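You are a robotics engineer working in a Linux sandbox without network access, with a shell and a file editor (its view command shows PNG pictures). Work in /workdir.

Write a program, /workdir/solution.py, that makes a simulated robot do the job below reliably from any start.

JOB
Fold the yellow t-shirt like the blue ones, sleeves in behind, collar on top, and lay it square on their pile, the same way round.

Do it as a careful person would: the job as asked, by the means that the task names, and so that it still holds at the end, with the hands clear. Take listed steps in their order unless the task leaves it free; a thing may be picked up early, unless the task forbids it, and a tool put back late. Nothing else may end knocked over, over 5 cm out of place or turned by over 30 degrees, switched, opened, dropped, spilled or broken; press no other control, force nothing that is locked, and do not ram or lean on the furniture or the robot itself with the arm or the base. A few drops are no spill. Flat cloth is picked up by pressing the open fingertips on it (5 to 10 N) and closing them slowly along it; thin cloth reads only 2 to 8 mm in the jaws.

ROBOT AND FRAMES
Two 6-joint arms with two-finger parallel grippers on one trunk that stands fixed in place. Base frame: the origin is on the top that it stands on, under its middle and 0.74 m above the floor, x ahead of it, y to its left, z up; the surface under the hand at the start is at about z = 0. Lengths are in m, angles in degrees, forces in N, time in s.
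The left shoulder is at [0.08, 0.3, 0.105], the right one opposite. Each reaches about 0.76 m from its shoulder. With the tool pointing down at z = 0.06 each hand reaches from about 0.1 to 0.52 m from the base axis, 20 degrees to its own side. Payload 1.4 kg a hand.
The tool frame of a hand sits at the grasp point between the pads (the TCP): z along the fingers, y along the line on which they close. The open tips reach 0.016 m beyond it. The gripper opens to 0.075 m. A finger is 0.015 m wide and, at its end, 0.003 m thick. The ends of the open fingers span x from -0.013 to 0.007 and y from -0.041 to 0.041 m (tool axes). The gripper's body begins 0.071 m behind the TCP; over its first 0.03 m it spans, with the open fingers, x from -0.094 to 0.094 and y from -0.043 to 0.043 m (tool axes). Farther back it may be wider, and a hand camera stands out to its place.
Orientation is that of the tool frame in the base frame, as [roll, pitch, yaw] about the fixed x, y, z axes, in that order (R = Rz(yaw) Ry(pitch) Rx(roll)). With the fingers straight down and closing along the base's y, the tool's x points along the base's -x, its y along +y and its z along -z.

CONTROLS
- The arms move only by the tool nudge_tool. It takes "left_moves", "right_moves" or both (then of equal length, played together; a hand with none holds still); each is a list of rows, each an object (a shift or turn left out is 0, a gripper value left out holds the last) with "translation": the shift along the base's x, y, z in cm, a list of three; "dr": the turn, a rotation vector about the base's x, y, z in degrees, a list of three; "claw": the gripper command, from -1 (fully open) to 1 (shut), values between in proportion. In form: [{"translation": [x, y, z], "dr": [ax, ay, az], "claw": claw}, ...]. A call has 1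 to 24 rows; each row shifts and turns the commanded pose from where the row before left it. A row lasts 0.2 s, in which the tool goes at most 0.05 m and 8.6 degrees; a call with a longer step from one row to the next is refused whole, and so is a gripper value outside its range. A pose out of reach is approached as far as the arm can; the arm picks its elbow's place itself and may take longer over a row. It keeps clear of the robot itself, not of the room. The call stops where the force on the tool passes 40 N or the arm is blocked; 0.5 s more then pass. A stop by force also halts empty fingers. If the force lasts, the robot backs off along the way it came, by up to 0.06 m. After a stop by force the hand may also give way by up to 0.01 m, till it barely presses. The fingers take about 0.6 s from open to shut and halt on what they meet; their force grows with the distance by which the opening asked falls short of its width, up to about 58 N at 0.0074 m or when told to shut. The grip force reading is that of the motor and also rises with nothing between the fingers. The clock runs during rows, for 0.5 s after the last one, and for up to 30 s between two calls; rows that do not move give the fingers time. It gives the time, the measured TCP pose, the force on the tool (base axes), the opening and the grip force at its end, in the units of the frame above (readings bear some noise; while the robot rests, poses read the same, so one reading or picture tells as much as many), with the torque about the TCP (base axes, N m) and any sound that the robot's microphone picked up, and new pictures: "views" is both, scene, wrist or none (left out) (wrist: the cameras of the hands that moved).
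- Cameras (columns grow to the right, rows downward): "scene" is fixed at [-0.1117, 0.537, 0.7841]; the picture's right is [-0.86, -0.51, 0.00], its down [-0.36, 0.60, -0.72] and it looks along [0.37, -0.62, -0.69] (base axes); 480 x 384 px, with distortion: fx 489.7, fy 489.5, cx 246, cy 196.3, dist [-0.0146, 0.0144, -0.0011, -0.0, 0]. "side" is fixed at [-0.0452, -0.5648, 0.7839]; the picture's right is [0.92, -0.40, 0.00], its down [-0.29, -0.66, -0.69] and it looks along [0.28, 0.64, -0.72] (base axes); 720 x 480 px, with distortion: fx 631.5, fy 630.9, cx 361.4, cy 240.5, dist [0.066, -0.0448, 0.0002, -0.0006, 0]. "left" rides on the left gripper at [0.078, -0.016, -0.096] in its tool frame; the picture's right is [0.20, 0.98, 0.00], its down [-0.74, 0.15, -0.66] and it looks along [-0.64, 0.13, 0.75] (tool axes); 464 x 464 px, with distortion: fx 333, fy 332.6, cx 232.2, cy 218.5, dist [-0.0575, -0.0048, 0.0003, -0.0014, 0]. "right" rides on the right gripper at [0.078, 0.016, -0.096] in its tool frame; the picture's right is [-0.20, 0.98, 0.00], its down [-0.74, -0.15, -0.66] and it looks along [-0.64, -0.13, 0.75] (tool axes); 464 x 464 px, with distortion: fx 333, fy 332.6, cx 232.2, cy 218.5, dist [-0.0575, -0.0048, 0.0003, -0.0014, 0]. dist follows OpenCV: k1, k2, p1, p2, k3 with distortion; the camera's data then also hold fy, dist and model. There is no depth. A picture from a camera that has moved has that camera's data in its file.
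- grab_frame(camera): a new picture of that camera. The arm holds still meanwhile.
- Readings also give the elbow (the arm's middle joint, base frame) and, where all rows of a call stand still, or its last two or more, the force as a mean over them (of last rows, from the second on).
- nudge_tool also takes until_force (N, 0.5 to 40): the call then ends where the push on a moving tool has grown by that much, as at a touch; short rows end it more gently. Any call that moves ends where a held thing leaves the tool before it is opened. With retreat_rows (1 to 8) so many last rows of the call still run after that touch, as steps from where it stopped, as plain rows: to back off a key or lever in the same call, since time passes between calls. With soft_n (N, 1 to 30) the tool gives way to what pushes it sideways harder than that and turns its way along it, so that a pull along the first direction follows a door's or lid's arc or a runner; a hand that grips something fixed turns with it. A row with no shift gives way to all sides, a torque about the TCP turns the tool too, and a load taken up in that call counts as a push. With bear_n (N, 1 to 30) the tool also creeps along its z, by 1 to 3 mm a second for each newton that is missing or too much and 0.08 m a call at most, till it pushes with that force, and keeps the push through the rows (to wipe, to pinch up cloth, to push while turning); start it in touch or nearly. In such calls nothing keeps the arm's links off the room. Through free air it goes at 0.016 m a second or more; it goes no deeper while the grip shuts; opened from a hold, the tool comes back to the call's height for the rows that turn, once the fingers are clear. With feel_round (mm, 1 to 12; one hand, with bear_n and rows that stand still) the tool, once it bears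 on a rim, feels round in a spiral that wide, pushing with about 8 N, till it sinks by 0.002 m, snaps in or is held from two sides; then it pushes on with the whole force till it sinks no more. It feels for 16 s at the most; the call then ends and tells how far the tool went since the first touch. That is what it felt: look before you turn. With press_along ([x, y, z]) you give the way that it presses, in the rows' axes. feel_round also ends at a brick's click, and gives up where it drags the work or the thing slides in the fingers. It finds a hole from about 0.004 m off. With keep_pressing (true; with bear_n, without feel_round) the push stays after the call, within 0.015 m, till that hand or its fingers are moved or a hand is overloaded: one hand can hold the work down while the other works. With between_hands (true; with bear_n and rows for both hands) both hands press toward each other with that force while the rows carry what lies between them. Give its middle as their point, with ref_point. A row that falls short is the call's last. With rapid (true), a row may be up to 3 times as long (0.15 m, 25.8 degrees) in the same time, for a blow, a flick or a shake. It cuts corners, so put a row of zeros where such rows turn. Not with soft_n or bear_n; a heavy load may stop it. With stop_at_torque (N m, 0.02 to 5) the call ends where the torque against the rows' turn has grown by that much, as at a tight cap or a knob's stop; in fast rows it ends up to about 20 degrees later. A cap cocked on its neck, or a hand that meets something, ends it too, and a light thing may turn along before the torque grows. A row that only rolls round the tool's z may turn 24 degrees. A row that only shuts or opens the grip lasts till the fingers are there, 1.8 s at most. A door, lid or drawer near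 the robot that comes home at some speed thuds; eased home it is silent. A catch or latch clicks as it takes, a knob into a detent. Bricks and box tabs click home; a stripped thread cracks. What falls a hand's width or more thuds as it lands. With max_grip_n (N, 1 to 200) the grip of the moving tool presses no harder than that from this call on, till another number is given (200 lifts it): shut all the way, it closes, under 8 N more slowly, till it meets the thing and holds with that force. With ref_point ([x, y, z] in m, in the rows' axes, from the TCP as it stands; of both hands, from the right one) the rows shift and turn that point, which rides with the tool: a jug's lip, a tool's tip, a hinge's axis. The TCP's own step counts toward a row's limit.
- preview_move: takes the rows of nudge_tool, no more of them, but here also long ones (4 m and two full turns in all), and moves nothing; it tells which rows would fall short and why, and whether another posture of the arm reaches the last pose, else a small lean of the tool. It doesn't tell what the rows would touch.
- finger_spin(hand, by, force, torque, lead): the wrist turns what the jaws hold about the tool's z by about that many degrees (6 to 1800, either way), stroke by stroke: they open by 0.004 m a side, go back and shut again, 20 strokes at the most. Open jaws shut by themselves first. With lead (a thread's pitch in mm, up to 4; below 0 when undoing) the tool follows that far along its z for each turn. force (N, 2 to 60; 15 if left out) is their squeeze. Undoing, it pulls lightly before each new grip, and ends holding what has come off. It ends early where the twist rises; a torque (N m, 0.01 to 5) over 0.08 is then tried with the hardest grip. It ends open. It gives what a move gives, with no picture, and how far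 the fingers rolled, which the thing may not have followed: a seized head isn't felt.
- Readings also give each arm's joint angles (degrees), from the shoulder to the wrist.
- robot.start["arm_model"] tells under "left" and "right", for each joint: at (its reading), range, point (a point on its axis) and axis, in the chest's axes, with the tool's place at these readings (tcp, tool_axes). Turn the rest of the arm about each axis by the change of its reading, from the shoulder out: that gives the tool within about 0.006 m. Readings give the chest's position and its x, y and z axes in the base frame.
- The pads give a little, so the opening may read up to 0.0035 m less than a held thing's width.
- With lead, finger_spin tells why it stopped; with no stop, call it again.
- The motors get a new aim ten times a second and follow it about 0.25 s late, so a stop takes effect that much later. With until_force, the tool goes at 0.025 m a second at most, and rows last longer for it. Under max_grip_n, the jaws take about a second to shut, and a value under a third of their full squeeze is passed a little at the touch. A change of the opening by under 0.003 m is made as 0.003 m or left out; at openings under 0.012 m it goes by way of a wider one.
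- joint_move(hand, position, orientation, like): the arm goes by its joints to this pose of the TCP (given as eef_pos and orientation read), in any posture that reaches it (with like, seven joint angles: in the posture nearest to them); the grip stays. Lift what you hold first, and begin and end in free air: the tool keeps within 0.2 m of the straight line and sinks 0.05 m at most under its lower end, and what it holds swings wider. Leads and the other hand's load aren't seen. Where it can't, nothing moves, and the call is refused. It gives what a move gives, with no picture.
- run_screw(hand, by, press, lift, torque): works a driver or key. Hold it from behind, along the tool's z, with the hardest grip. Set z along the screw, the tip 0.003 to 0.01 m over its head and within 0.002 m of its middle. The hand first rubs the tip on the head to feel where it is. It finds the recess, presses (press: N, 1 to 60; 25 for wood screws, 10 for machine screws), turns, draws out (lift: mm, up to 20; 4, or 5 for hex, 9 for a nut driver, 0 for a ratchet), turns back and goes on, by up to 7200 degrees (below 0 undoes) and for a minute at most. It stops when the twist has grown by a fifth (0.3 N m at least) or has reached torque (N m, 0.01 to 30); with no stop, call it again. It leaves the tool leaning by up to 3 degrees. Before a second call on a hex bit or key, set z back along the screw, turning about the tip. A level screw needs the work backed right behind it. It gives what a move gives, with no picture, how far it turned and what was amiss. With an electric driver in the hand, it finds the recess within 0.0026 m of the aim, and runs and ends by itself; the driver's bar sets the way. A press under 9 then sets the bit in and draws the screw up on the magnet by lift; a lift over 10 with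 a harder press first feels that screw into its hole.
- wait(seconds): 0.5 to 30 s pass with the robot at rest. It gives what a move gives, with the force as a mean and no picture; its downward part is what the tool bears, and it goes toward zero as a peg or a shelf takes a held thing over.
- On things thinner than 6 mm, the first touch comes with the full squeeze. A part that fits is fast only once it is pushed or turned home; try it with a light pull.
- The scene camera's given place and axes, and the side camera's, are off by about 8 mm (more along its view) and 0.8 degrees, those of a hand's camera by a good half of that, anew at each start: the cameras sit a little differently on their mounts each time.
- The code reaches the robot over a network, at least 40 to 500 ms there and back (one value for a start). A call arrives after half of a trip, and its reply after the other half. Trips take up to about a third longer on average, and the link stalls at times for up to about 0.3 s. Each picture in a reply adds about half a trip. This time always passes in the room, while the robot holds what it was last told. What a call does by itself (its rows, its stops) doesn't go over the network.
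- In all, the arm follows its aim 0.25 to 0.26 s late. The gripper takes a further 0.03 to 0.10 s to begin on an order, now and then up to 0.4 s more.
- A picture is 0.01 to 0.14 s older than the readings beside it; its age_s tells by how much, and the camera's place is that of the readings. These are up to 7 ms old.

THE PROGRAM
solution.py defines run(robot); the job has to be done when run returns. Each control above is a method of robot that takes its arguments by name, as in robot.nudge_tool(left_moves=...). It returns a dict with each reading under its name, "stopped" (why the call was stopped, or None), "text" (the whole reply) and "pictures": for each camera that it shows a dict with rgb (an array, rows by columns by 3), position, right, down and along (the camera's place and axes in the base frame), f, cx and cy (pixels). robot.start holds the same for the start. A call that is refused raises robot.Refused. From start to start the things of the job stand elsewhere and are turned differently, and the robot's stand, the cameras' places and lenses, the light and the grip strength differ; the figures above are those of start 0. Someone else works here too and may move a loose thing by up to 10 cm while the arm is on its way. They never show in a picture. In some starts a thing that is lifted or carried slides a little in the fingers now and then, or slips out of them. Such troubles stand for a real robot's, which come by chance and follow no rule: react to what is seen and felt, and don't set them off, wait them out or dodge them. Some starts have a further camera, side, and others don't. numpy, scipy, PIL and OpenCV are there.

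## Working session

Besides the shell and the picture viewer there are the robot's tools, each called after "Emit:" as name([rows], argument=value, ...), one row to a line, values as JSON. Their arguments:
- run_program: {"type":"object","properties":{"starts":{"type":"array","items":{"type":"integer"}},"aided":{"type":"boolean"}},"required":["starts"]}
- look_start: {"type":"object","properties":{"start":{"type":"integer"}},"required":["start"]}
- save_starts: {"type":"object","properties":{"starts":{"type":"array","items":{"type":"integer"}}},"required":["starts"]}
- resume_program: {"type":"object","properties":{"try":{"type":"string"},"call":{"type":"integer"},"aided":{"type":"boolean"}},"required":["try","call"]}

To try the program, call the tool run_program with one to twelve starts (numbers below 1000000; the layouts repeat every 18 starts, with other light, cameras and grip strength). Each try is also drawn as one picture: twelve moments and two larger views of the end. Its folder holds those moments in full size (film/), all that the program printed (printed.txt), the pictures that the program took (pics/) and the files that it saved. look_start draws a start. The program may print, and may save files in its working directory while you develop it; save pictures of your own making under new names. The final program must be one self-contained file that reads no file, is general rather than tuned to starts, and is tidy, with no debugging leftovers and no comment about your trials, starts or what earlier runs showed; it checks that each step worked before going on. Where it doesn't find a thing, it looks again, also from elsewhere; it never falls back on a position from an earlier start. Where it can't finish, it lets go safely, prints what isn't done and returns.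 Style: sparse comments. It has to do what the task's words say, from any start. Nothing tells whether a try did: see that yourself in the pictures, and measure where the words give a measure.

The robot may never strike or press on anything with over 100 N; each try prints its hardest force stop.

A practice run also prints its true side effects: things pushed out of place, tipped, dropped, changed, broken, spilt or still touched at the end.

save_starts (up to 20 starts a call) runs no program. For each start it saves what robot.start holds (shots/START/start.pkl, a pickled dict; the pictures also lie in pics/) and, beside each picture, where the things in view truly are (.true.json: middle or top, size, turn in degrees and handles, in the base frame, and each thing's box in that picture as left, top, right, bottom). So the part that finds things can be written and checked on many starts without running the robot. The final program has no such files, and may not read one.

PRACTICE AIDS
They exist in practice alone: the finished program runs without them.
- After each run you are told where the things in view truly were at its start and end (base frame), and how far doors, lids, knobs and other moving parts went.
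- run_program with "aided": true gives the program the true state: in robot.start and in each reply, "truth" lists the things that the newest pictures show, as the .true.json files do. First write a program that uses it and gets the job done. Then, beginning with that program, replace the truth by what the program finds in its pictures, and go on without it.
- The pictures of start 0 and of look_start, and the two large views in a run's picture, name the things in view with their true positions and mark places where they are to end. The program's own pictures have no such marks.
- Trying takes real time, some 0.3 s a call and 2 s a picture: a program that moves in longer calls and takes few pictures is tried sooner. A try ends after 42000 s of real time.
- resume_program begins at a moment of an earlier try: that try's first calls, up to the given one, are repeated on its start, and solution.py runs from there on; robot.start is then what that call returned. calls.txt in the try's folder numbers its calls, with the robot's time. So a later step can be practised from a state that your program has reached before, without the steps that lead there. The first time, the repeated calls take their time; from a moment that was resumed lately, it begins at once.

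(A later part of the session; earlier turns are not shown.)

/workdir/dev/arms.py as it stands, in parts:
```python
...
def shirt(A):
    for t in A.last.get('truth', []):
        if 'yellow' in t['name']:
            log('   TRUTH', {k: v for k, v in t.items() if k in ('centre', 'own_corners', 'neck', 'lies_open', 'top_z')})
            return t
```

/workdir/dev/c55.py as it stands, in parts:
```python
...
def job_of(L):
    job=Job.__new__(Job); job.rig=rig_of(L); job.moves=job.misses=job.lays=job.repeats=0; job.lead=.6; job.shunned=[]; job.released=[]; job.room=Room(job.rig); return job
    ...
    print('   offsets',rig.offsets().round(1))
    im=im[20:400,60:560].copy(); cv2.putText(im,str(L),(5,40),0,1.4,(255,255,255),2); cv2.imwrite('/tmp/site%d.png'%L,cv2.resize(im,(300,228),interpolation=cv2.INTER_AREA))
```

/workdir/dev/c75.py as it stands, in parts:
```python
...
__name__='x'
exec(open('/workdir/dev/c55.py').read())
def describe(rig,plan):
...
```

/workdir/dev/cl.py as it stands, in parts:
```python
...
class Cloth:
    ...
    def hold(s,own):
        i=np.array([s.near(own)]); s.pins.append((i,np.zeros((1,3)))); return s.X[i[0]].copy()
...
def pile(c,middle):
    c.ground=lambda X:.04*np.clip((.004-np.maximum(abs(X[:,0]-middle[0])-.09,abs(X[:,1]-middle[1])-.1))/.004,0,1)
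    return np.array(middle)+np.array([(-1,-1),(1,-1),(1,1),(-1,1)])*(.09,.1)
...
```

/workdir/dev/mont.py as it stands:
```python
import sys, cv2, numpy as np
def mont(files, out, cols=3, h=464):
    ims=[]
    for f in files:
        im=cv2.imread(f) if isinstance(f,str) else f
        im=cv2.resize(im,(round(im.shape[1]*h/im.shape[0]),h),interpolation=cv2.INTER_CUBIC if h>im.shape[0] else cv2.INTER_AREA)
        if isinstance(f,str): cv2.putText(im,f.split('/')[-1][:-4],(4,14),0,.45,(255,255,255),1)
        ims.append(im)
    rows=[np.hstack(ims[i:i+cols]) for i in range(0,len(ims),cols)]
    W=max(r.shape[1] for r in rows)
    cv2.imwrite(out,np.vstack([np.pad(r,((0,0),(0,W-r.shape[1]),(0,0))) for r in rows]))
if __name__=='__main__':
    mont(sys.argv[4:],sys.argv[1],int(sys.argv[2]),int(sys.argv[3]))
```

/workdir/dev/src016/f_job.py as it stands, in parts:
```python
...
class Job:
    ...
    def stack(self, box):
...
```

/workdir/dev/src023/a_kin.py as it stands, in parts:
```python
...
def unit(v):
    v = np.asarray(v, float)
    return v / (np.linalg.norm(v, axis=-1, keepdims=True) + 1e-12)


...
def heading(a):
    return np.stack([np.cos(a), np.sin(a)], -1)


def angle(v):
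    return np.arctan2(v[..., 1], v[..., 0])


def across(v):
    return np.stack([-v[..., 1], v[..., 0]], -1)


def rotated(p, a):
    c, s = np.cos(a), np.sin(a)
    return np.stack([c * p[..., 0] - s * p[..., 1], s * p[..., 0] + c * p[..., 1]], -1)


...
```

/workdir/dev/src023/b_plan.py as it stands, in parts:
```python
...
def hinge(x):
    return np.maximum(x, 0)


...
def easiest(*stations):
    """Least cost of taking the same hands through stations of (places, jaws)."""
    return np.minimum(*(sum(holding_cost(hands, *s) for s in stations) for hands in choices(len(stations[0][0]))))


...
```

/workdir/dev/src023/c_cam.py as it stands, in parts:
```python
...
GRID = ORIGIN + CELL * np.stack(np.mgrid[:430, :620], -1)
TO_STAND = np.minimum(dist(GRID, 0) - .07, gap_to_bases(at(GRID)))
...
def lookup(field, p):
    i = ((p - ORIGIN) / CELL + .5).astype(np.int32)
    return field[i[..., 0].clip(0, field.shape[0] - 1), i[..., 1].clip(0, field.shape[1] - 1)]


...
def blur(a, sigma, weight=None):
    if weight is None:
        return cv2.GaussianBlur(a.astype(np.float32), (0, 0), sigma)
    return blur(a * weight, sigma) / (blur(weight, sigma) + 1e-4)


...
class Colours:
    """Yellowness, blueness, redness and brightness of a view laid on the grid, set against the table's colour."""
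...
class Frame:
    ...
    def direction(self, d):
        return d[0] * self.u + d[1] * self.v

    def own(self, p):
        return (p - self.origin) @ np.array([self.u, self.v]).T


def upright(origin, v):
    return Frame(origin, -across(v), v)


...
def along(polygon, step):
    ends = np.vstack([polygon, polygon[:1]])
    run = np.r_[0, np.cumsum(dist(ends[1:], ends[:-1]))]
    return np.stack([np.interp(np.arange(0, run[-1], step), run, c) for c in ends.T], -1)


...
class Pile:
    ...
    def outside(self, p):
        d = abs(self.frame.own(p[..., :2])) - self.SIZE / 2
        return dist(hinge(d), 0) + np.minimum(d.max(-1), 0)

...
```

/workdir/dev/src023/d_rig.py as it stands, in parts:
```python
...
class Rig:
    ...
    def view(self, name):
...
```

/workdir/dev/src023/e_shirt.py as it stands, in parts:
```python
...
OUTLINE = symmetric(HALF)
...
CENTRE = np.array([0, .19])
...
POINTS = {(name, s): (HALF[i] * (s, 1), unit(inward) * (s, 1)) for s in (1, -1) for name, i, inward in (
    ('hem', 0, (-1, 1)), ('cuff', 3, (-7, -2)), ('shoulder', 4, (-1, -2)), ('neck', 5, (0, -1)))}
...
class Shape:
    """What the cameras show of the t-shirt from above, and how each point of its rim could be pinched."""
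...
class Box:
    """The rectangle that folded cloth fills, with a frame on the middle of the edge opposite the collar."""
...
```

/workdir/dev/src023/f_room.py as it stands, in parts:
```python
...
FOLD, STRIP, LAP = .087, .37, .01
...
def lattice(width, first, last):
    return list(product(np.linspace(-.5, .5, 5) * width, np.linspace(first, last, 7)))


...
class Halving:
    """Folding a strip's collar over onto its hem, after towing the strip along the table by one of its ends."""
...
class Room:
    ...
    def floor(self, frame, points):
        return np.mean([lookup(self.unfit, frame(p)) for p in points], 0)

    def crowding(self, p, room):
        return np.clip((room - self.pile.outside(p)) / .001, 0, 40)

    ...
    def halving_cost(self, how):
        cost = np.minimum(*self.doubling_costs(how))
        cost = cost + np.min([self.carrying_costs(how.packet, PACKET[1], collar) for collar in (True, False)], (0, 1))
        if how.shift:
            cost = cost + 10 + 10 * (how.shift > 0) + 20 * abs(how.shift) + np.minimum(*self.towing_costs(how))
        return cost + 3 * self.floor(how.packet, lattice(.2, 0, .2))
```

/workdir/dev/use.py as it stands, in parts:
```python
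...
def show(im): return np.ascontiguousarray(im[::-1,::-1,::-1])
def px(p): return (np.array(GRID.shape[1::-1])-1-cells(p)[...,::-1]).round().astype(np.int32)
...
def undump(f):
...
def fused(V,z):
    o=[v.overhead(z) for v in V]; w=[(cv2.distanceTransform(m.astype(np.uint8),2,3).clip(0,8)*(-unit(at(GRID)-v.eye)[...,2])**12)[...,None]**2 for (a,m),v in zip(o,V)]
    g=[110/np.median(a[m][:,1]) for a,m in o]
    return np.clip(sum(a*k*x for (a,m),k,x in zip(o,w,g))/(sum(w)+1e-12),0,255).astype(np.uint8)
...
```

```bash
cd /workdir; export OMP_NUM_THREADS=1 OPENBLAS_NUM_THREADS=1; grep -n "class Frame" -A32 src/a_kin.py src/c_cam.py | cut -d- -f3- | head -60; grep -n "class Pile" -A62 src/c_cam.py | cut -d- -f2-; grep -n "def fit_box" -A16 src/c_cam.py | cut -d- -f2-;  grep -n "class Colours" -A20 src/c_cam.py | cut -d- -f2-; grep -n "^def lookup" -A8 src/*.py | cut -d- -f3-; grep -n "^def blur" -A8 src/*.py | cut -d- -f3-
```

```text
src/c_cam.py:243:class Frame:
    """Axes on the table; also takes arrays of them."""

    def __init__(self, origin, u, v):
        self.origin, self.u, self.v = origin, u, v

    def __call__(self, p):
        return self.origin + self.direction(p)

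    def __getitem__(self, i):
        return Frame(self.origin[i], self.u[i], self.v[i])

    def direction(self, d):
        return d[0] * self.u + d[1] * self.v

    def own(self, p):
        return (p - self.origin) @ np.array([self.u, self.v]).T


def upright(origin, v):
    return Frame(origin, -across(v), v)


def fit_box(points, way):
    """Middle, direction (the one nearest to `way`) and size of the tightest rectangle round nearly all points."""
    turns = heading(angle(way) + np.radians(np.arange(-45, 45, .5)))
    spans = np.array([np.percentile(points @ t.T, (2, 98), axis=0) for t in (across(turns), turns)])
    sizes = (spans[:, 1] - spans[:, 0]) / .96
    best = sizes.prod(0).argmin()
    return spans[..., best].mean(1) @ [across(turns[best]), turns[best]], turns[best], sizes[:, best]


def nearby(origin, v, reach, turn):
301:class Pile:
    """The blue pile, by the middle of its top t-shirt and the direction of that one's collar."""
    HEIGHT, SIZE, PATTERN = .04, np.array([.18, .199]), folded_pattern()

    def __init__(self, views, table, before=None):
        maps = [Colours(v, .036) for v in views]
        blue = [(m.blue > -.04) & m.seen for m in maps]
        bare = sum((m.blue < -.15) & (m.yellow < .15) & m.seen for m in maps)
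        seen = sum(m.seen for m in maps)
        relief = sum((blur(m.light, 1, k) - blur(m.light, 5, k)).clip(-.05, .05) * k for m, k in zip(maps, blue))
        relief = (20 * relief - bare) / (seen + .3)
        self.mask = (sum((m.blue > .03) & m.seen for m in maps) > .6 * seen) & morph(table, cv2.MORPH_DILATE, .05)
        self.mask = largest(morph(self.mask, cv2.MORPH_OPEN, .008))

        def search(middle, way, reach, turn):
            frames, _ = nearby(middle, way, reach, turn)
            field = blur(relief, max(.6, 14 * reach))
            score = sum(weight * lookup(field, frames(p)) for *p, weight in self.PATTERN) / len(self.PATTERN)
            if before:
                score -= .8 * dist(frames.origin, before.middle) + .1 * dist(frames.v, before.way)
            return score.max(), frames.origin[score.argmax()], frames.v[score.argmax()]

        if before:
            found = [search(before.middle, before.way, *span) for span in ((.03, .2), (.12, .6))]
        else:
            middle = GRID[self.mask if self.mask.any() else table].mean(0)
            found = [search(middle, heading(a), .04, .4) for a in np.arange(8) * np.pi / 4]
        self.score, self.middle, self.way = max((search(*f[1:], .01, .06) for f in found), key=lambda f: f[0])
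        self.frame = upright(self.middle, self.way)
        self.shown = ((sum(blue) + bare)[self.outside(GRID) < .01] > 0).mean()

    def berth(self, length):
        """The frame on the folded edge of a garment of this length that lies square on the pile."""
        return upright(self.frame((0, -length / 2)), self.way)

    def outside(self, p):
        d = abs(self.frame.own(p[..., :2])) - self.SIZE / 2
        return dist(hinge(d), 0) + np.minimum(d.max(-1), 0)

    def apart(self, other):
        return dist(self.middle, other.middle) + .1 * dist(self.way, other.way)
266:def fit_box(points, way):
    """Middle, direction (the one nearest to `way`) and size of the tightest rectangle round nearly all points."""
    turns = heading(angle(way) + np.radians(np.arange(-45, 45, .5)))
    spans = np.array([np.percentile(points @ t.T, (2, 98), axis=0) for t in (across(turns), turns)])
    sizes = (spans[:, 1] - spans[:, 0]) / .96
    best = sizes.prod(0).argmin()
    return spans[..., best].mean(1) @ [across(turns[best]), turns[best]], turns[best], sizes[:, best]


def nearby(origin, v, reach, turn):
    """Frames shifted and turned a little from this one, and how far each has moved."""
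    x, y, a = (g.ravel() for g in np.meshgrid(*(np.linspace(-d, d, n) for d, n in ((reach, 31), (reach, 31), (turn, 21)))))
    return upright(origin + np.c_[x, y], rotated(v, a)), dist(np.c_[x, y, .15 * a], 0)


def symmetric(half):
    return np.vstack([half, half[-2::-1] * (-1, 1)])
221:class Colours:
    """Yellowness, blueness, redness and brightness of a view laid on the grid, set against the table's colour."""

    def __init__(self, view, z):
        image, seen = view.overhead(z)
        r, g, b = np.moveaxis(np.log(blur(image, .6) + 4), -1, 0)
        glare = image[..., 0] > 250
        wood = seen & ~glare & (r - b > .4) & (g > 3.6) & (g - b - .8 * (r - g) < .6) & (dist(GRID, (.28, 0)) < .38)
        red, warm = (np.median((r - g)[wood]), np.median((g - b)[wood])) if wood.any() else (.3, .45)
        self.red = np.where(glare, hinge(r - g - red), r - g - red)
        self.yellow = (g - b - warm - .8 * self.red - 2.5 * hinge(-.2 - self.red)) * (g > 2.9)
        self.blue, self.light, self.seen = (b - r) * (g > 3.1), g, seen & (image[..., 1] < 250)


def clutter(views):
    """Where things lie that are neither table nor t-shirt."""
    maps = [Colours(v, .015) for v in views]
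    odd = sum((abs(m.red) > .17) & (m.yellow < .2) & (m.blue < 0) & m.seen for m in maps)
    odd = (odd > .7 * sum(m.seen for m in maps)) & (odd > 1) & (TO_STAND > .03)
    return morph(morph(odd, cv2.MORPH_CLOSE, .008), cv2.MORPH_OPEN, .018)

src/c_cam.py:19:def lookup(field, p):
    i = ((p - ORIGIN) / CELL + .5).astype(np.int32)
    return field[i[..., 0].clip(0, field.shape[0] - 1), i[..., 1].clip(0, field.shape[1] - 1)]


def fill(*polygons):
    mask = np.zeros(GRID.shape[:2], np.uint8)
    for polygon in polygons:
        cv2.fillPoly(mask, [np.round(cells(polygon)[:, ::-1] * 8).astype(np.int32)], 1, shift=3)
src/c_cam.py:47:def blur(a, sigma, weight=None):
    if weight is None:
        return cv2.GaussianBlur(a.astype(np.float32), (0, 0), sigma)
    return blur(a * weight, sigma) / (blur(weight, sigma) + 1e-4)


def backlash(h, q):
    """The shoulder falls back through its play when the arm's weight lies behind it."""
    p, _, joints = forward(h, q)
```

```bash
cd /workdir; export OMP_NUM_THREADS=1 OPENBLAS_NUM_THREADS=1; cat > dev/c81.py <<'EOF'
"""what a shift after the first fold would gain"""
__name__='x'; exec(open('/workdir/dev/c55.py').read())
def side_cost(self,shirt,s):
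    ends=[POINTS[name,s][0]-(s*.012,0) for name in ('hem','cuff')]
    places,folded=[shirt(p) for p in ends],[shirt((2*s*FOLD-u,v)) for u,v in ends]
    cost=easiest((places,[shirt.u]*2),(folded,[shirt.u]*2))
    return cost+sum(np.minimum(self.crowding(p,.06),15+hinge(self.pile.outside(p)+.035)/.001) for p in places)+.5*self.floor(shirt,[p for p in along(OUTLINE,.08) if s*p[0]>0])
def strip_cost(self,shirt):
    return 2*self.floor(shirt,lattice(.2,-.03,.4))+np.min([self.halving_cost(Halving(shirt,STRIP,shift)) for shift in Halving.SHIFTS],0)
for L in map(int,sys.argv[1:]):
    job=job_of(L); rig,room=job.rig,job.room
    for k in room.landing: room.landing[k]+=35 if k[0] else -35
    m=min(room.landing.values()); room.landing={k:v-m for k,v in room.landing.items()}
    t=time.time()
    x,y,a=np.meshgrid(np.arange(.14,.58,.015),np.arange(-.39,.4,.015),np.arange(24)*np.pi/12,indexing='ij')
    F=upright(np.stack([x,y],-1)-CENTRE[1]*heading(a),heading(a))
    strip=strip_cost(room,F); side={s:side_cost(room,F,s) for s in (1,-1)}
    def look(T,G):
        c=G(CENTRE); return ndimage.map_coordinates(np.pad(T.clip(0,400),((0,0),(0,0),(0,1)),'wrap'),[(c[...,0]-.14)/.015,(c[...,1]+.39)/.015,angle(G.v)%(2*np.pi)/(np.pi/12)],order=1,cval=400)
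    direct=strip+side[1]+side[-1]; via={}; arg={}
    for s in (1,-1):
        P=[(s*FOLD,.06),(s*FOLD,.3)]; hold=lambda G:easiest(([G(p) for p in P],[G.u]*2))
        H=hold(F); rest=strip+side[-s]+H
        opts=[(d,b,tn) for d in (.04,.08,.12,.16) for b in (-.5,0,.5) for tn in (-2,0,2)]; C=[]
        for d,b,tn in opts:
            v=rotated(F.v,tn*d); G=upright(F(CENTRE)+F.direction((s*d,b*d))-CENTRE[1]*v,v)
            C.append(look(rest,G)+d*(80+60*abs(b)+20*abs(tn)))
        arg[s]=np.argmin(C,0)
        via[s]=np.min(C,0)+12+H+side[s]+sum(room.crowding(F(p),.055) for p in P)+room.floor(F,lattice(.28,0,.37))*1.5+room.floor(F,[(-s*.2,.25),(-s*.143,0)])*.3
    im=np.full((*GRID.shape[:2],3),40,np.uint8); im[rig.table]=(70,95,130); im[TO_STAND<0]=0; im[rig.clutter]=(0,120,0); im[rig.pile.outside(GRID)<0]=(160,110,70); im=show(im[...,::-1]); Pl=rig.pile
    cv2.arrowedLine(im,tuple(px(Pl.middle).tolist()),tuple(px(Pl.middle+.08*Pl.way).tolist()),(255,255,255),3)
    sm=lambda c:ndimage.gaussian_filter(c.clip(0,c.min()+120),(.8,.8,.45),mode=('nearest','nearest','wrap'))
    D=sm(direct); i=np.unravel_index(D.argmin(),D.shape); cv2.polylines(im,[px(np.array([F[i](p) for p in OUTLINE]))],True,(0,220,255),2)
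    s=min(via,key=lambda s:sm(via[s]).min()); V=sm(via[s]); j=np.unravel_index(V.argmin(),V.shape); d,b,tn=opts[arg[s][j]]; G=F[j]; v=rotated(G.v,tn*d); G2=upright(G(CENTRE)+G.direction((s*d,b*d))-CENTRE[1]*v,v)
    cv2.polylines(im,[px(np.array([G(p) for p in OUTLINE]))],True,(255,255,255),2)
    cv2.polylines(im,[px(np.array([G2((s*min(s*p[0],FOLD),p[1])) for p in OUTLINE]))],True,(0,255,0),2)
    A=sm(np.minimum(direct,np.minimum(via[1],via[-1])))
    print(L,'direct %.0f/%.0f via %.0f/%.0f'%(D.min(),direct.min(),V.min(),via[s].min()),'both %.0f'%A.min(),(d,b,tn),'sites under 110:',(D<110).sum(),(A<110).sum(),'%.0fs'%(time.time()-t),flush=True)
    im=im[20:400,60:560].copy(); cv2.putText(im,str(L),(5,40),0,1.4,(255,255,255),2); cv2.imwrite('/tmp/site%d.png'%L,cv2.resize(im,(300,228),interpolation=cv2.INTER_AREA))
EOF
(python3 dev/c81.py 0 1 2 3 4 5 6 7 8 > /tmp/o1 2>&1 &  python3 dev/c81.py 9 10 11 12 13 14 15 16 17 > /tmp/o2 2>&1; wait); cat /tmp/o1 /tmp/o2 | cut -c1-150; python3 dev/mont.py v/a.png 6 228 $(for i in $(seq 0 17); do echo /tmp/site$i.png; done)
```

```text
0 direct 139/111 via 132/112 both 132 (0.12, 0, 0) sites under 110: 0 0 2s
1 direct 42/29 via 50/45 both 38 (0.04, 0, 0) sites under 110: 989 5010 2s
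2 direct 92/73 via 83/64 both 83 (0.08, 0, 0) sites under 110: 49 625 2s
3 direct 81/54 via 69/55 both 68 (0.08, 0, 0) sites under 110: 95 1311 2s
4 direct 65/48 via 56/45 both 55 (0.04, 0.5, 0) sites under 110: 150 1312 2s
5 direct 49/33 via 53/46 both 42 (0.04, 0, 0) sites under 110: 351 2332 2s
6 direct 48/29 via 48/40 both 38 (0.04, -0.5, 0) sites under 110: 956 4841 2s
7 direct 66/54 via 72/62 both 64 (0.12, 0, 0) sites under 110: 281 1865 3s
8 direct 68/43 via 69/51 both 63 (0.04, 0, 0) sites under 110: 220 1884 3s
9 direct 48/29 via 53/46 both 39 (0.04, 0, 0) sites under 110: 343 2518 2s
10 direct 51/38 via 59/54 both 45 (0.08, 0, 0) sites under 110: 1006 5558 3s
11 direct 86/67 via 67/55 both 65 (0.12, 0, 0) sites under 110: 107 1102 2s
12 direct 85/67 via 92/75 both 83 (0.12, 0, 0) sites under 110: 50 517 3s
13 direct 56/44 via 52/47 both 51 (0.04, -0.5, 0) sites under 110: 824 3886 2s
14 direct 56/42 via 63/54 both 53 (0.04, 0, 0) sites under 110: 672 1939 2s
15 direct 66/54 via 66/54 both 64 (0.12, 0, 0) sites under 110: 332 2245 3s
16 direct 56/35 via 57/45 both 50 (0.08, 0.5, 0) sites under 110: 1107 5093 3s
17 direct 59/37 via 66/54 both 56 (0.04, 0, 0) sites under 110: 630 3633 2s
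```

View /workdir/v/a.png

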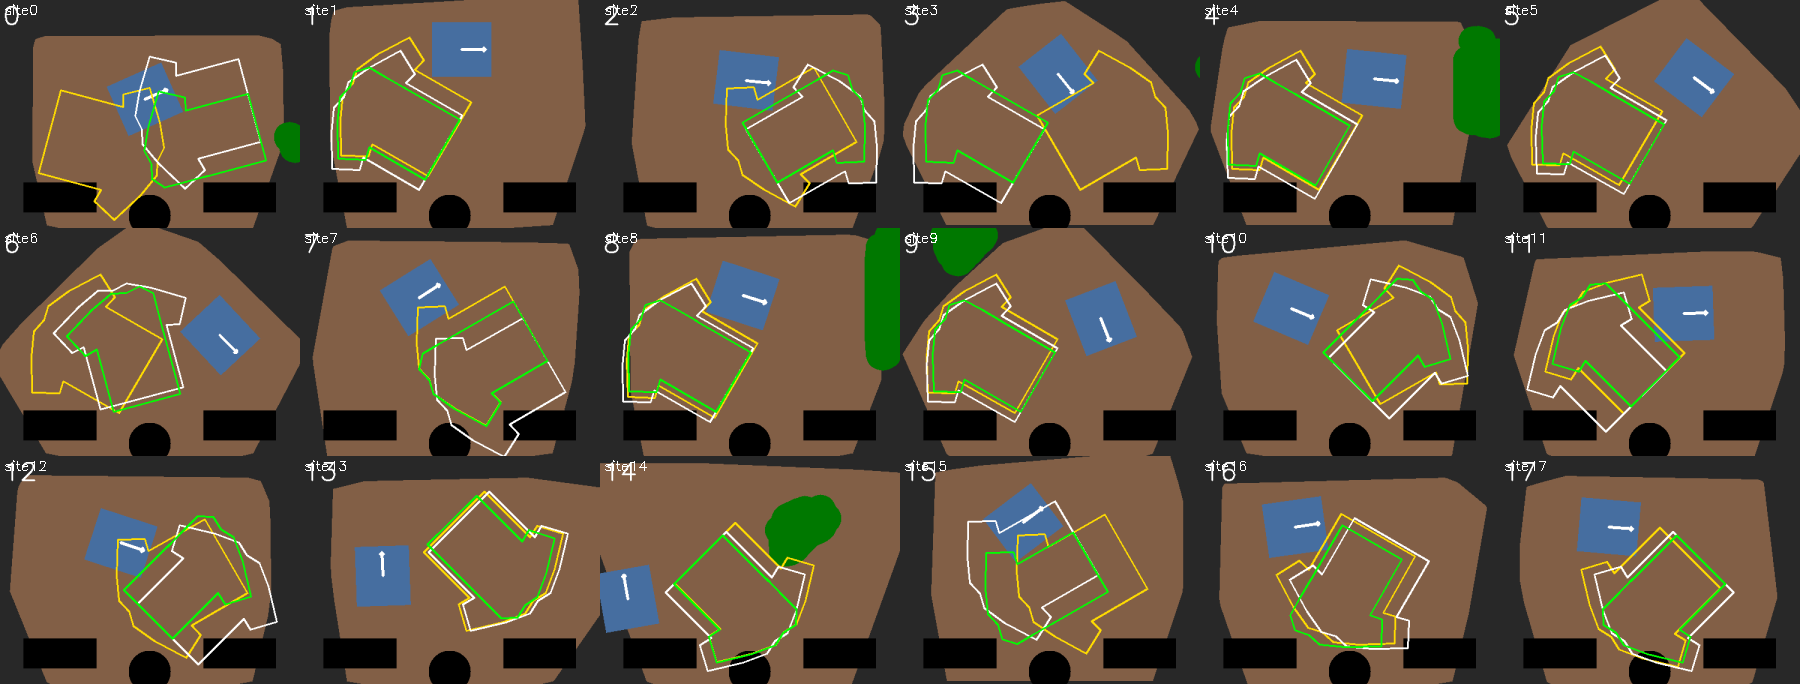

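```bash
cd /workdir; export OMP_NUM_THREADS=1 OPENBLAS_NUM_THREADS=1; cat > dev/c82.py <<'EOF'
"""outline of landed packets against the true corners, for several height models"""
exec(open('/workdir/dev/use.py').read())
log=lambda *a:0
E={}
for run in sys.argv[1:]:
  for d in sorted(glob.glob(f'/workdir/runs/{run}_start*/')):
    L=open(d+'log.txt').read().split('NOTE ')[1:]
    for n,b in enumerate(L):
        if not [x for x in b.split('\n') if x.startswith('PACKET') and ' mis ' in x]: continue
        rig,V,e=undump(d+f'step{n}.pkl'); t=e['truth']
        if not t or t['top_z']>.09: continue
        c=np.array(t['corners']+[t['neck']]); out=rig.pile.outside(GRID); O=rig.pile.outside(c)
        for name,z in dict(f54=.054,f50=.05,f46=.046,d54=.054-.6*hinge(out).clip(0,.05),d50=.05-.6*hinge(out).clip(0,.05),d58=.058-1.*hinge(out+.005).clip(0,.045)).items():
            class Z(np.ndarray):
                def __bool__(s): return True
            S=Shape(rig,V,z.view(Z) if isinstance(z,np.ndarray) else z)
            E.setdefault(name,[]).extend(zip(lookup(S.depth,c[:,:2]),O,c[:,2],[0,0,0,0,1]))
for k,v in E.items():
    v=np.array(v); a=v[(v[:,3]==0)&(v[:,1]<.012)]; b=v[(v[:,3]==0)&(v[:,1]>=.012)]; c=v[v[:,3]==1]
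    print(k,'inside %.1f+-%.1f (z %.3f)'%(1e3*a[:,0].mean(),1e3*a[:,0].std(),a[:,2].mean()),'over %.1f+-%.1f (z %.3f, n %d)'%(1e3*b[:,0].mean(),1e3*b[:,0].std(),b[:,2].mean(),len(b)),'neck %.1f+-%.1f'%(1e3*c[:,0].mean(),1e3*c[:,0].std()))
EOF
python3 dev/c82.py 021 023
```

```text
f54 inside -3.3+-6.3 (z 0.054) over -10.6+-8.5 (z 0.048, n 17) neck -6.8+-6.3
f50 inside -3.0+-6.5 (z 0.054) over -8.8+-8.3 (z 0.048, n 17) neck -5.5+-6.0
f46 inside -3.1+-6.7 (z 0.054) over -7.7+-7.9 (z 0.048, n 17) neck -3.9+-5.8
d54 inside -3.2+-6.4 (z 0.054) over -6.1+-8.5 (z 0.048, n 17) neck -6.4+-6.2
d50 inside -3.0+-6.5 (z 0.054) over -4.8+-8.2 (z 0.048, n 17) neck -5.2+-5.8
d58 inside -3.5+-6.5 (z 0.054) over -3.1+-9.0 (z 0.048, n 17) neck -7.4+-6.6
```

```bash
cd /workdir; export OMP_NUM_THREADS=1 OPENBLAS_NUM_THREADS=1; grep -n "^CELL\|^ORIGIN\|^GRID" src/*.py; grep -n "def folded_pattern" -A14 src/c_cam.py | cut -d- -f2-; cat > dev/c83.py <<'EOF'
"""collar seam search on packets"""
exec(open('/workdir/dev/use.py').read())
log=lambda *a:0
class Z(np.ndarray):
    def __bool__(s): return True
ims=[]; H=170
for run in sys.argv[1:]:
  for d in sorted(glob.glob(f'/workdir/runs/{run}_start*/')):
    L=open(d+'log.txt').read().split('NOTE ')[1:]
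    for n,b in enumerate(L):
        l=[x for x in b.split('\n') if x.startswith('PACKET')]
        if not l or ' mis ' not in l[0] and not os.environ.get('ALL'): continue
        rig,V,e=undump(d+f'step{n}.pkl'); t=e['truth']
        if not t: continue
        z=.05-.6*rig.pile.outside(GRID).clip(0,.05) if ' mis ' in l[0] else 0*GRID[...,0]+.014
        S=Shape(rig,V,z.view(Z)); neck=np.array(t['neck'][:2]); box=Box(S,rig.pile.way if ' mis ' in l[0] else unit(neck-S.middle))
        maps=[Colours(v,z+.008) for v in V]; res=[]
        u,v,r=(g.ravel() for g in np.meshgrid(np.arange(-.05,.051,.002),box.size[1]-np.arange(.025,.09,.002),(.046,.052,.058)))
        arc=heading(np.linspace(-1.15,1.15,25)-np.pi/2)
        P=np.array([box.frame(((u+r*a[0])[:,None],(v+r+r*a[1])[:,None])) for a in arc])
        for m in maps:
            k=m.seen&(m.yellow>.22)&(S.depth>.002)
            f=((blur(m.light,1.8,k)-m.light)*k).clip(-.02,.02)
            sc=lookup(f,P).mean(0); i=sc.argmax(); res.append((sc[i]/ (sc.std()+1e-4),sc[i],u[i],box.size[1]-v[i],r[i],i,sc))
        best=max(res,key=lambda x:x[1]); tu=box.frame.own(neck)
        print(d[14:-1].replace('_start','.'),n,'true u %4.0f'%(1e3*tu[0]),'print %4.0f'%(1e3*box.frame.own(S.print)[0] if S.print is not None else 999),' | '.join('%.1f %.3f u%4.0f d%3.0f'%(x[0],x[1],1e3*x[2],1e3*x[3]) for x in sorted(res,key=lambda x:-x[1])[:3]))
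        im=show(fused(V,z+.008)); cv2.polylines(im,[px(P[[0,1,2,3],best[5]]),px(P[[-1,-2,-3,-4],best[5]]),px(P[11:14,best[5]])],False,(0,0,255),1); cv2.circle(im,tuple(px(neck).tolist()),2,(0,200,0),-1)
        o,w=box.middle,box.way; R=.125; M=cv2.getAffineTransform(np.float32([px(o),px(o-R*across(w)),px(o+R*w)]),np.float32([(H/2,H/2),(H,H/2),(H/2,0)])); im=cv2.warpAffine(im,M,(H,H),flags=cv2.INTER_CUBIC); cv2.putText(im,d[-4:-1]+'.%d'%n,(2,H-4),0,.4,(255,255,255),1); ims.append(im)
mont(ims,'/workdir/v/a.png',8,H)
EOF
python3 dev/c83.py 021 023
```

```text
src/c_cam.py:5:CELL = .002
src/c_cam.py:6:ORIGIN = np.array([-.1, -.62])
src/c_cam.py:7:GRID = ORIGIN + CELL * np.stack(np.mgrid[:430, :620], -1)
291:def folded_pattern():
    """Places on a folded t-shirt that look bright or dark: either side of its edge and of its collar's seam."""
    edge = along(symmetric(np.array([(.073, -.086), (.081, .068), (.057, .079), (.045, .095), (0, .088)])), .013)
    seam = symmetric(np.array([(.05, .068), (.042, .056), (.033, .046), (.023, .039), (.012, .034), (0, .033)]))
    inward = unit((0, .085) - seam)
    parts = ((.94 * edge, 1), (1.06 * edge, -1), (.6 * edge[::2], .7), (seam, -4), (seam + .01 * inward, 2),
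             (seam - .01 * inward, 2))
    return np.vstack([np.c_[points, np.full(len(points), weight)] for points, weight in parts])


class Pile:
    """The blue pile, by the middle of its top t-shirt and the direction of that one's collar."""
    HEIGHT, SIZE, PATTERN = .04, np.array([.18, .199]), folded_pattern()

    def __init__(self, views, table, before=None):
021.253 12 true u   28 print    8 5.5 0.018 u  34 d 59 | 5.1 0.018 u  36 d 59 | 3.8 0.013 u  34 d 53
021.253 25 true u    3 print   17 5.8 0.020 u   4 d 59 | 5.8 0.020 u   8 d 59 | 5.0 0.017 u   8 d 59
021.257 13 true u   21 print   10 5.1 0.016 u  18 d 51 | 5.8 0.016 u  18 d 49 | 4.5 0.013 u  42 d 33
021.260 20 true u    8 print    3 6.0 0.020 u   2 d 57 | 6.1 0.020 u   4 d 57 | 6.2 0.020 u   2 d 55
021.272 14 true u   12 print    4 6.1 0.020 u  22 d 51 | 5.7 0.019 u  20 d 51 | 5.9 0.018 u  20 d 51
021.272 27 true u  -14 print  -21 5.8 0.019 u -14 d 53 | 5.3 0.017 u -10 d 53 | 4.6 0.016 u -16 d 49
021.274 18 true u   12 print    1 6.2 0.020 u  -4 d 53 | 6.2 0.019 u  -2 d 51 | 5.4 0.018 u   0 d 51
021.277 8 true u    6 print   -6 4.1 0.013 u -22 d 33 | 3.7 0.012 u -24 d 35 | 2.4 0.007 u -48 d 31
021.277 19 true u  -47 print  999 3.5 0.011 u  44 d 85 | 2.8 0.008 u  50 d 85 | 2.6 0.007 u  16 d 27
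021.282 17 true u   38 print   27 6.0 0.020 u  28 d 51 | 5.9 0.019 u  32 d 51 | 6.1 0.019 u  30 d 51
021.287 13 true u   19 print    7 5.7 0.020 u  14 d 55 | 6.1 0.020 u  10 d 55 | 6.0 0.020 u  12 d 57
023.293 9 true u   30 print    9 4.1 0.012 u  32 d 47 | 3.3 0.011 u  20 d 39 | 3.3 0.010 u  30 d 47
023.296 9 true u    5 print  -10 6.3 0.020 u   4 d 57 | 5.9 0.020 u   2 d 53 | 6.3 0.020 u   2 d 61
023.302 27 true u    0 print  -13 5.6 0.019 u  -2 d 47 | 5.4 0.018 u   4 d 51 | 5.1 0.015 u   2 d 45
023.307 8 true u   24 print   -5 3.7 0.014 u  16 d 43 | 3.4 0.012 u  16 d 45 | 3.2 0.010 u  14 d 35
023.309 11 true u   -2 print  -12 6.3 0.020 u  -6 d 45 | 5.9 0.019 u  -4 d 47 | 5.9 0.019 u  -8 d 43
023.313 18 true u   30 print    0 4.9 0.017 u  26 d 49 | 4.7 0.016 u  26 d 49 | 4.7 0.016 u  24 d 51
023.316 13 true u   21 print  -12 3.6 0.014 u -28 d 53 | 2.9 0.012 u -36 d 49 | 3.0 0.012 u -36 d 49
023.319 13 true u   29 print   -4 6.4 0.020 u  22 d 49 | 6.1 0.019 u  20 d 49 | 5.5 0.017 u  16 d 51
023.322 11 true u   39 print  999 5.5 0.020 u  34 d 57 | 5.7 0.020 u  30 d 59 | 3.8 0.013 u  34 d 61
```

View /workdir/v/a.png

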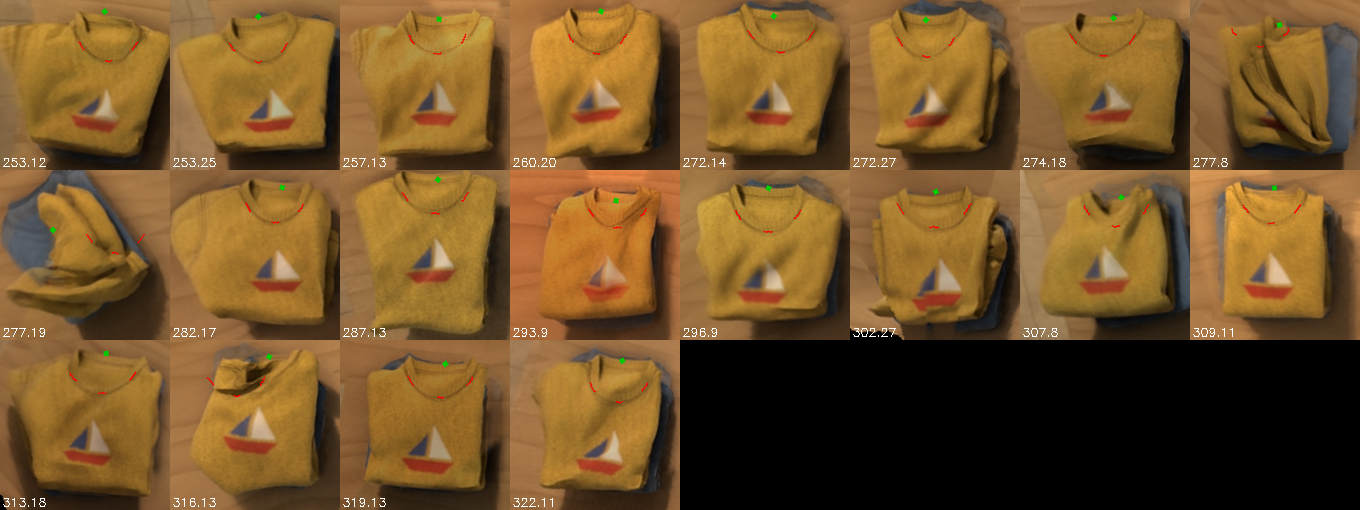

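```bash
cd /workdir; export OMP_NUM_THREADS=1 OPENBLAS_NUM_THREADS=1; R=.14 C=6 python3 dev/c46.py 023 260 293:9 307:8 309:11 316:13 296:8 319:12 | tail -3; for s in 293:8 307:7 309:10 316:12 296:7 319:11 322:9; do IFS=: read a b <<< $s; echo $s; sed -n "/NOTE $b /,/NOTE $((b+1)) /p" runs/023_start$a/log.txt | sed -n '/^CARRY/,$p' | grep -E "^plan.*OK| op 0.00[0-9]* [0-9][0-9]| op 0.01[0-9]* [0-9][0-9]" | head -2 | sed 's/array//g' | cut -c1-190; done
```

```text
293:8
plan {'left': (([ 0.1  , -0.101]), 54.0), 'right': (([ 0.204, -0.172]), 54.0)} cost 142 faults [0.04 0.04 0.16 0.11 0.54 0.21 0.53 0.21 0.33] at 27 OK
  3561 +150s t=461.2 n=13 l [ 0.105 -0.087  0.035] F[ 1  0 -1] op 0.0055 56 r [ 0.226 -0.152  0.041] F[-1  0 -1] op 0.0074 6 
307:7
plan {'left': (([0.197, 0.202]), -59.0), 'right': (([0.092, 0.133]), -59.0)} cost 355 faults [0.15 0.05 0.16 0.18 0.78 0.3  0.33 0.33 0.82] at 35 OK
  3440 +103s t=464.8 n=12 l [0.213 0.187 0.035] F[-3  2 -1] op 0.0041 50 r [0.105 0.104 0.033] F[-1  6  1] op 0.0061 40 
309:10
plan {'left': (([0.212, 0.168]), -56.0), 'right': (([0.099, 0.11 ]), -56.0)} cost 214 faults [0.03 0.01 0.02 0.08 0.7  0.25 0.32 0.34 0.8 ] at 0 OK
  4105 +108s t=520.9 n=12 l [0.213 0.157 0.044] F[ 0  2 -4] op 0.0046 15 r [0.114 0.066 0.035] F[ 0  2 -1] op 0.0042 53 
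316:12
plan {'left': (([0.243, 0.201]), -56.0), 'right': (([0.141, 0.127]), -56.0)} cost 299 faults [0.14 0.16 0.14 0.12 0.8  0.22 0.44 0.33 0.44] at 24 OK
  4875 +128s t=588.1 n=12 l [0.264 0.177 0.033] F[ 0  1 -2] op 0.0065 27 r [0.155 0.105 0.036] F[ 1  1 -1] op 0.0055 38 
296:7
plan {'left': (([0.174, 0.193]), -54.0), 'right': (([0.058, 0.139]), -54.0)} cost 209 faults [0.12 0.05 0.07 0.12 0.71 0.26 0.54 0.2  0.25] at 8 OK
  3125 + 95s t=434.9 n=12 l [0.192 0.178 0.034] F[ 0  0 -2] op 0.0034 59 r [0.067 0.116 0.04 ] F[ 1 -4 -2] op 0.0038 37 
319:11
plan {'left': (([ 0.535, -0.013]), 162.0), 'right': (([ 0.508, -0.137]), 162.0)} cost 183 faults [0.03 0.23 0.19 0.14 0.71 0.24 0.02 0.44 0.23] at 24 OK
  5302 +105s t=621.5 n=13 l [ 0.513 -0.006  0.033] F[ 2  0 -1] op 0.0031 57 r [ 0.483 -0.141  0.028] F[4 0 0] op 0.0038 17 
322:9
plan {'left': (([0.163, 0.169]), -46.0), 'right': (([0.079, 0.083]), -46.0)} cost 493 faults [0.19 0.12 0.2  0.18 0.9  0.25 0.43 0.58 0.09] at 24 OK
  3725 +127s t=491.1 n=13 l [0.189 0.152 0.033] F[-1  0 -1] op 0.0036 58 r [0.088 0.061 0.029] F[ 1  0 -2] op 0.0040 21 
```

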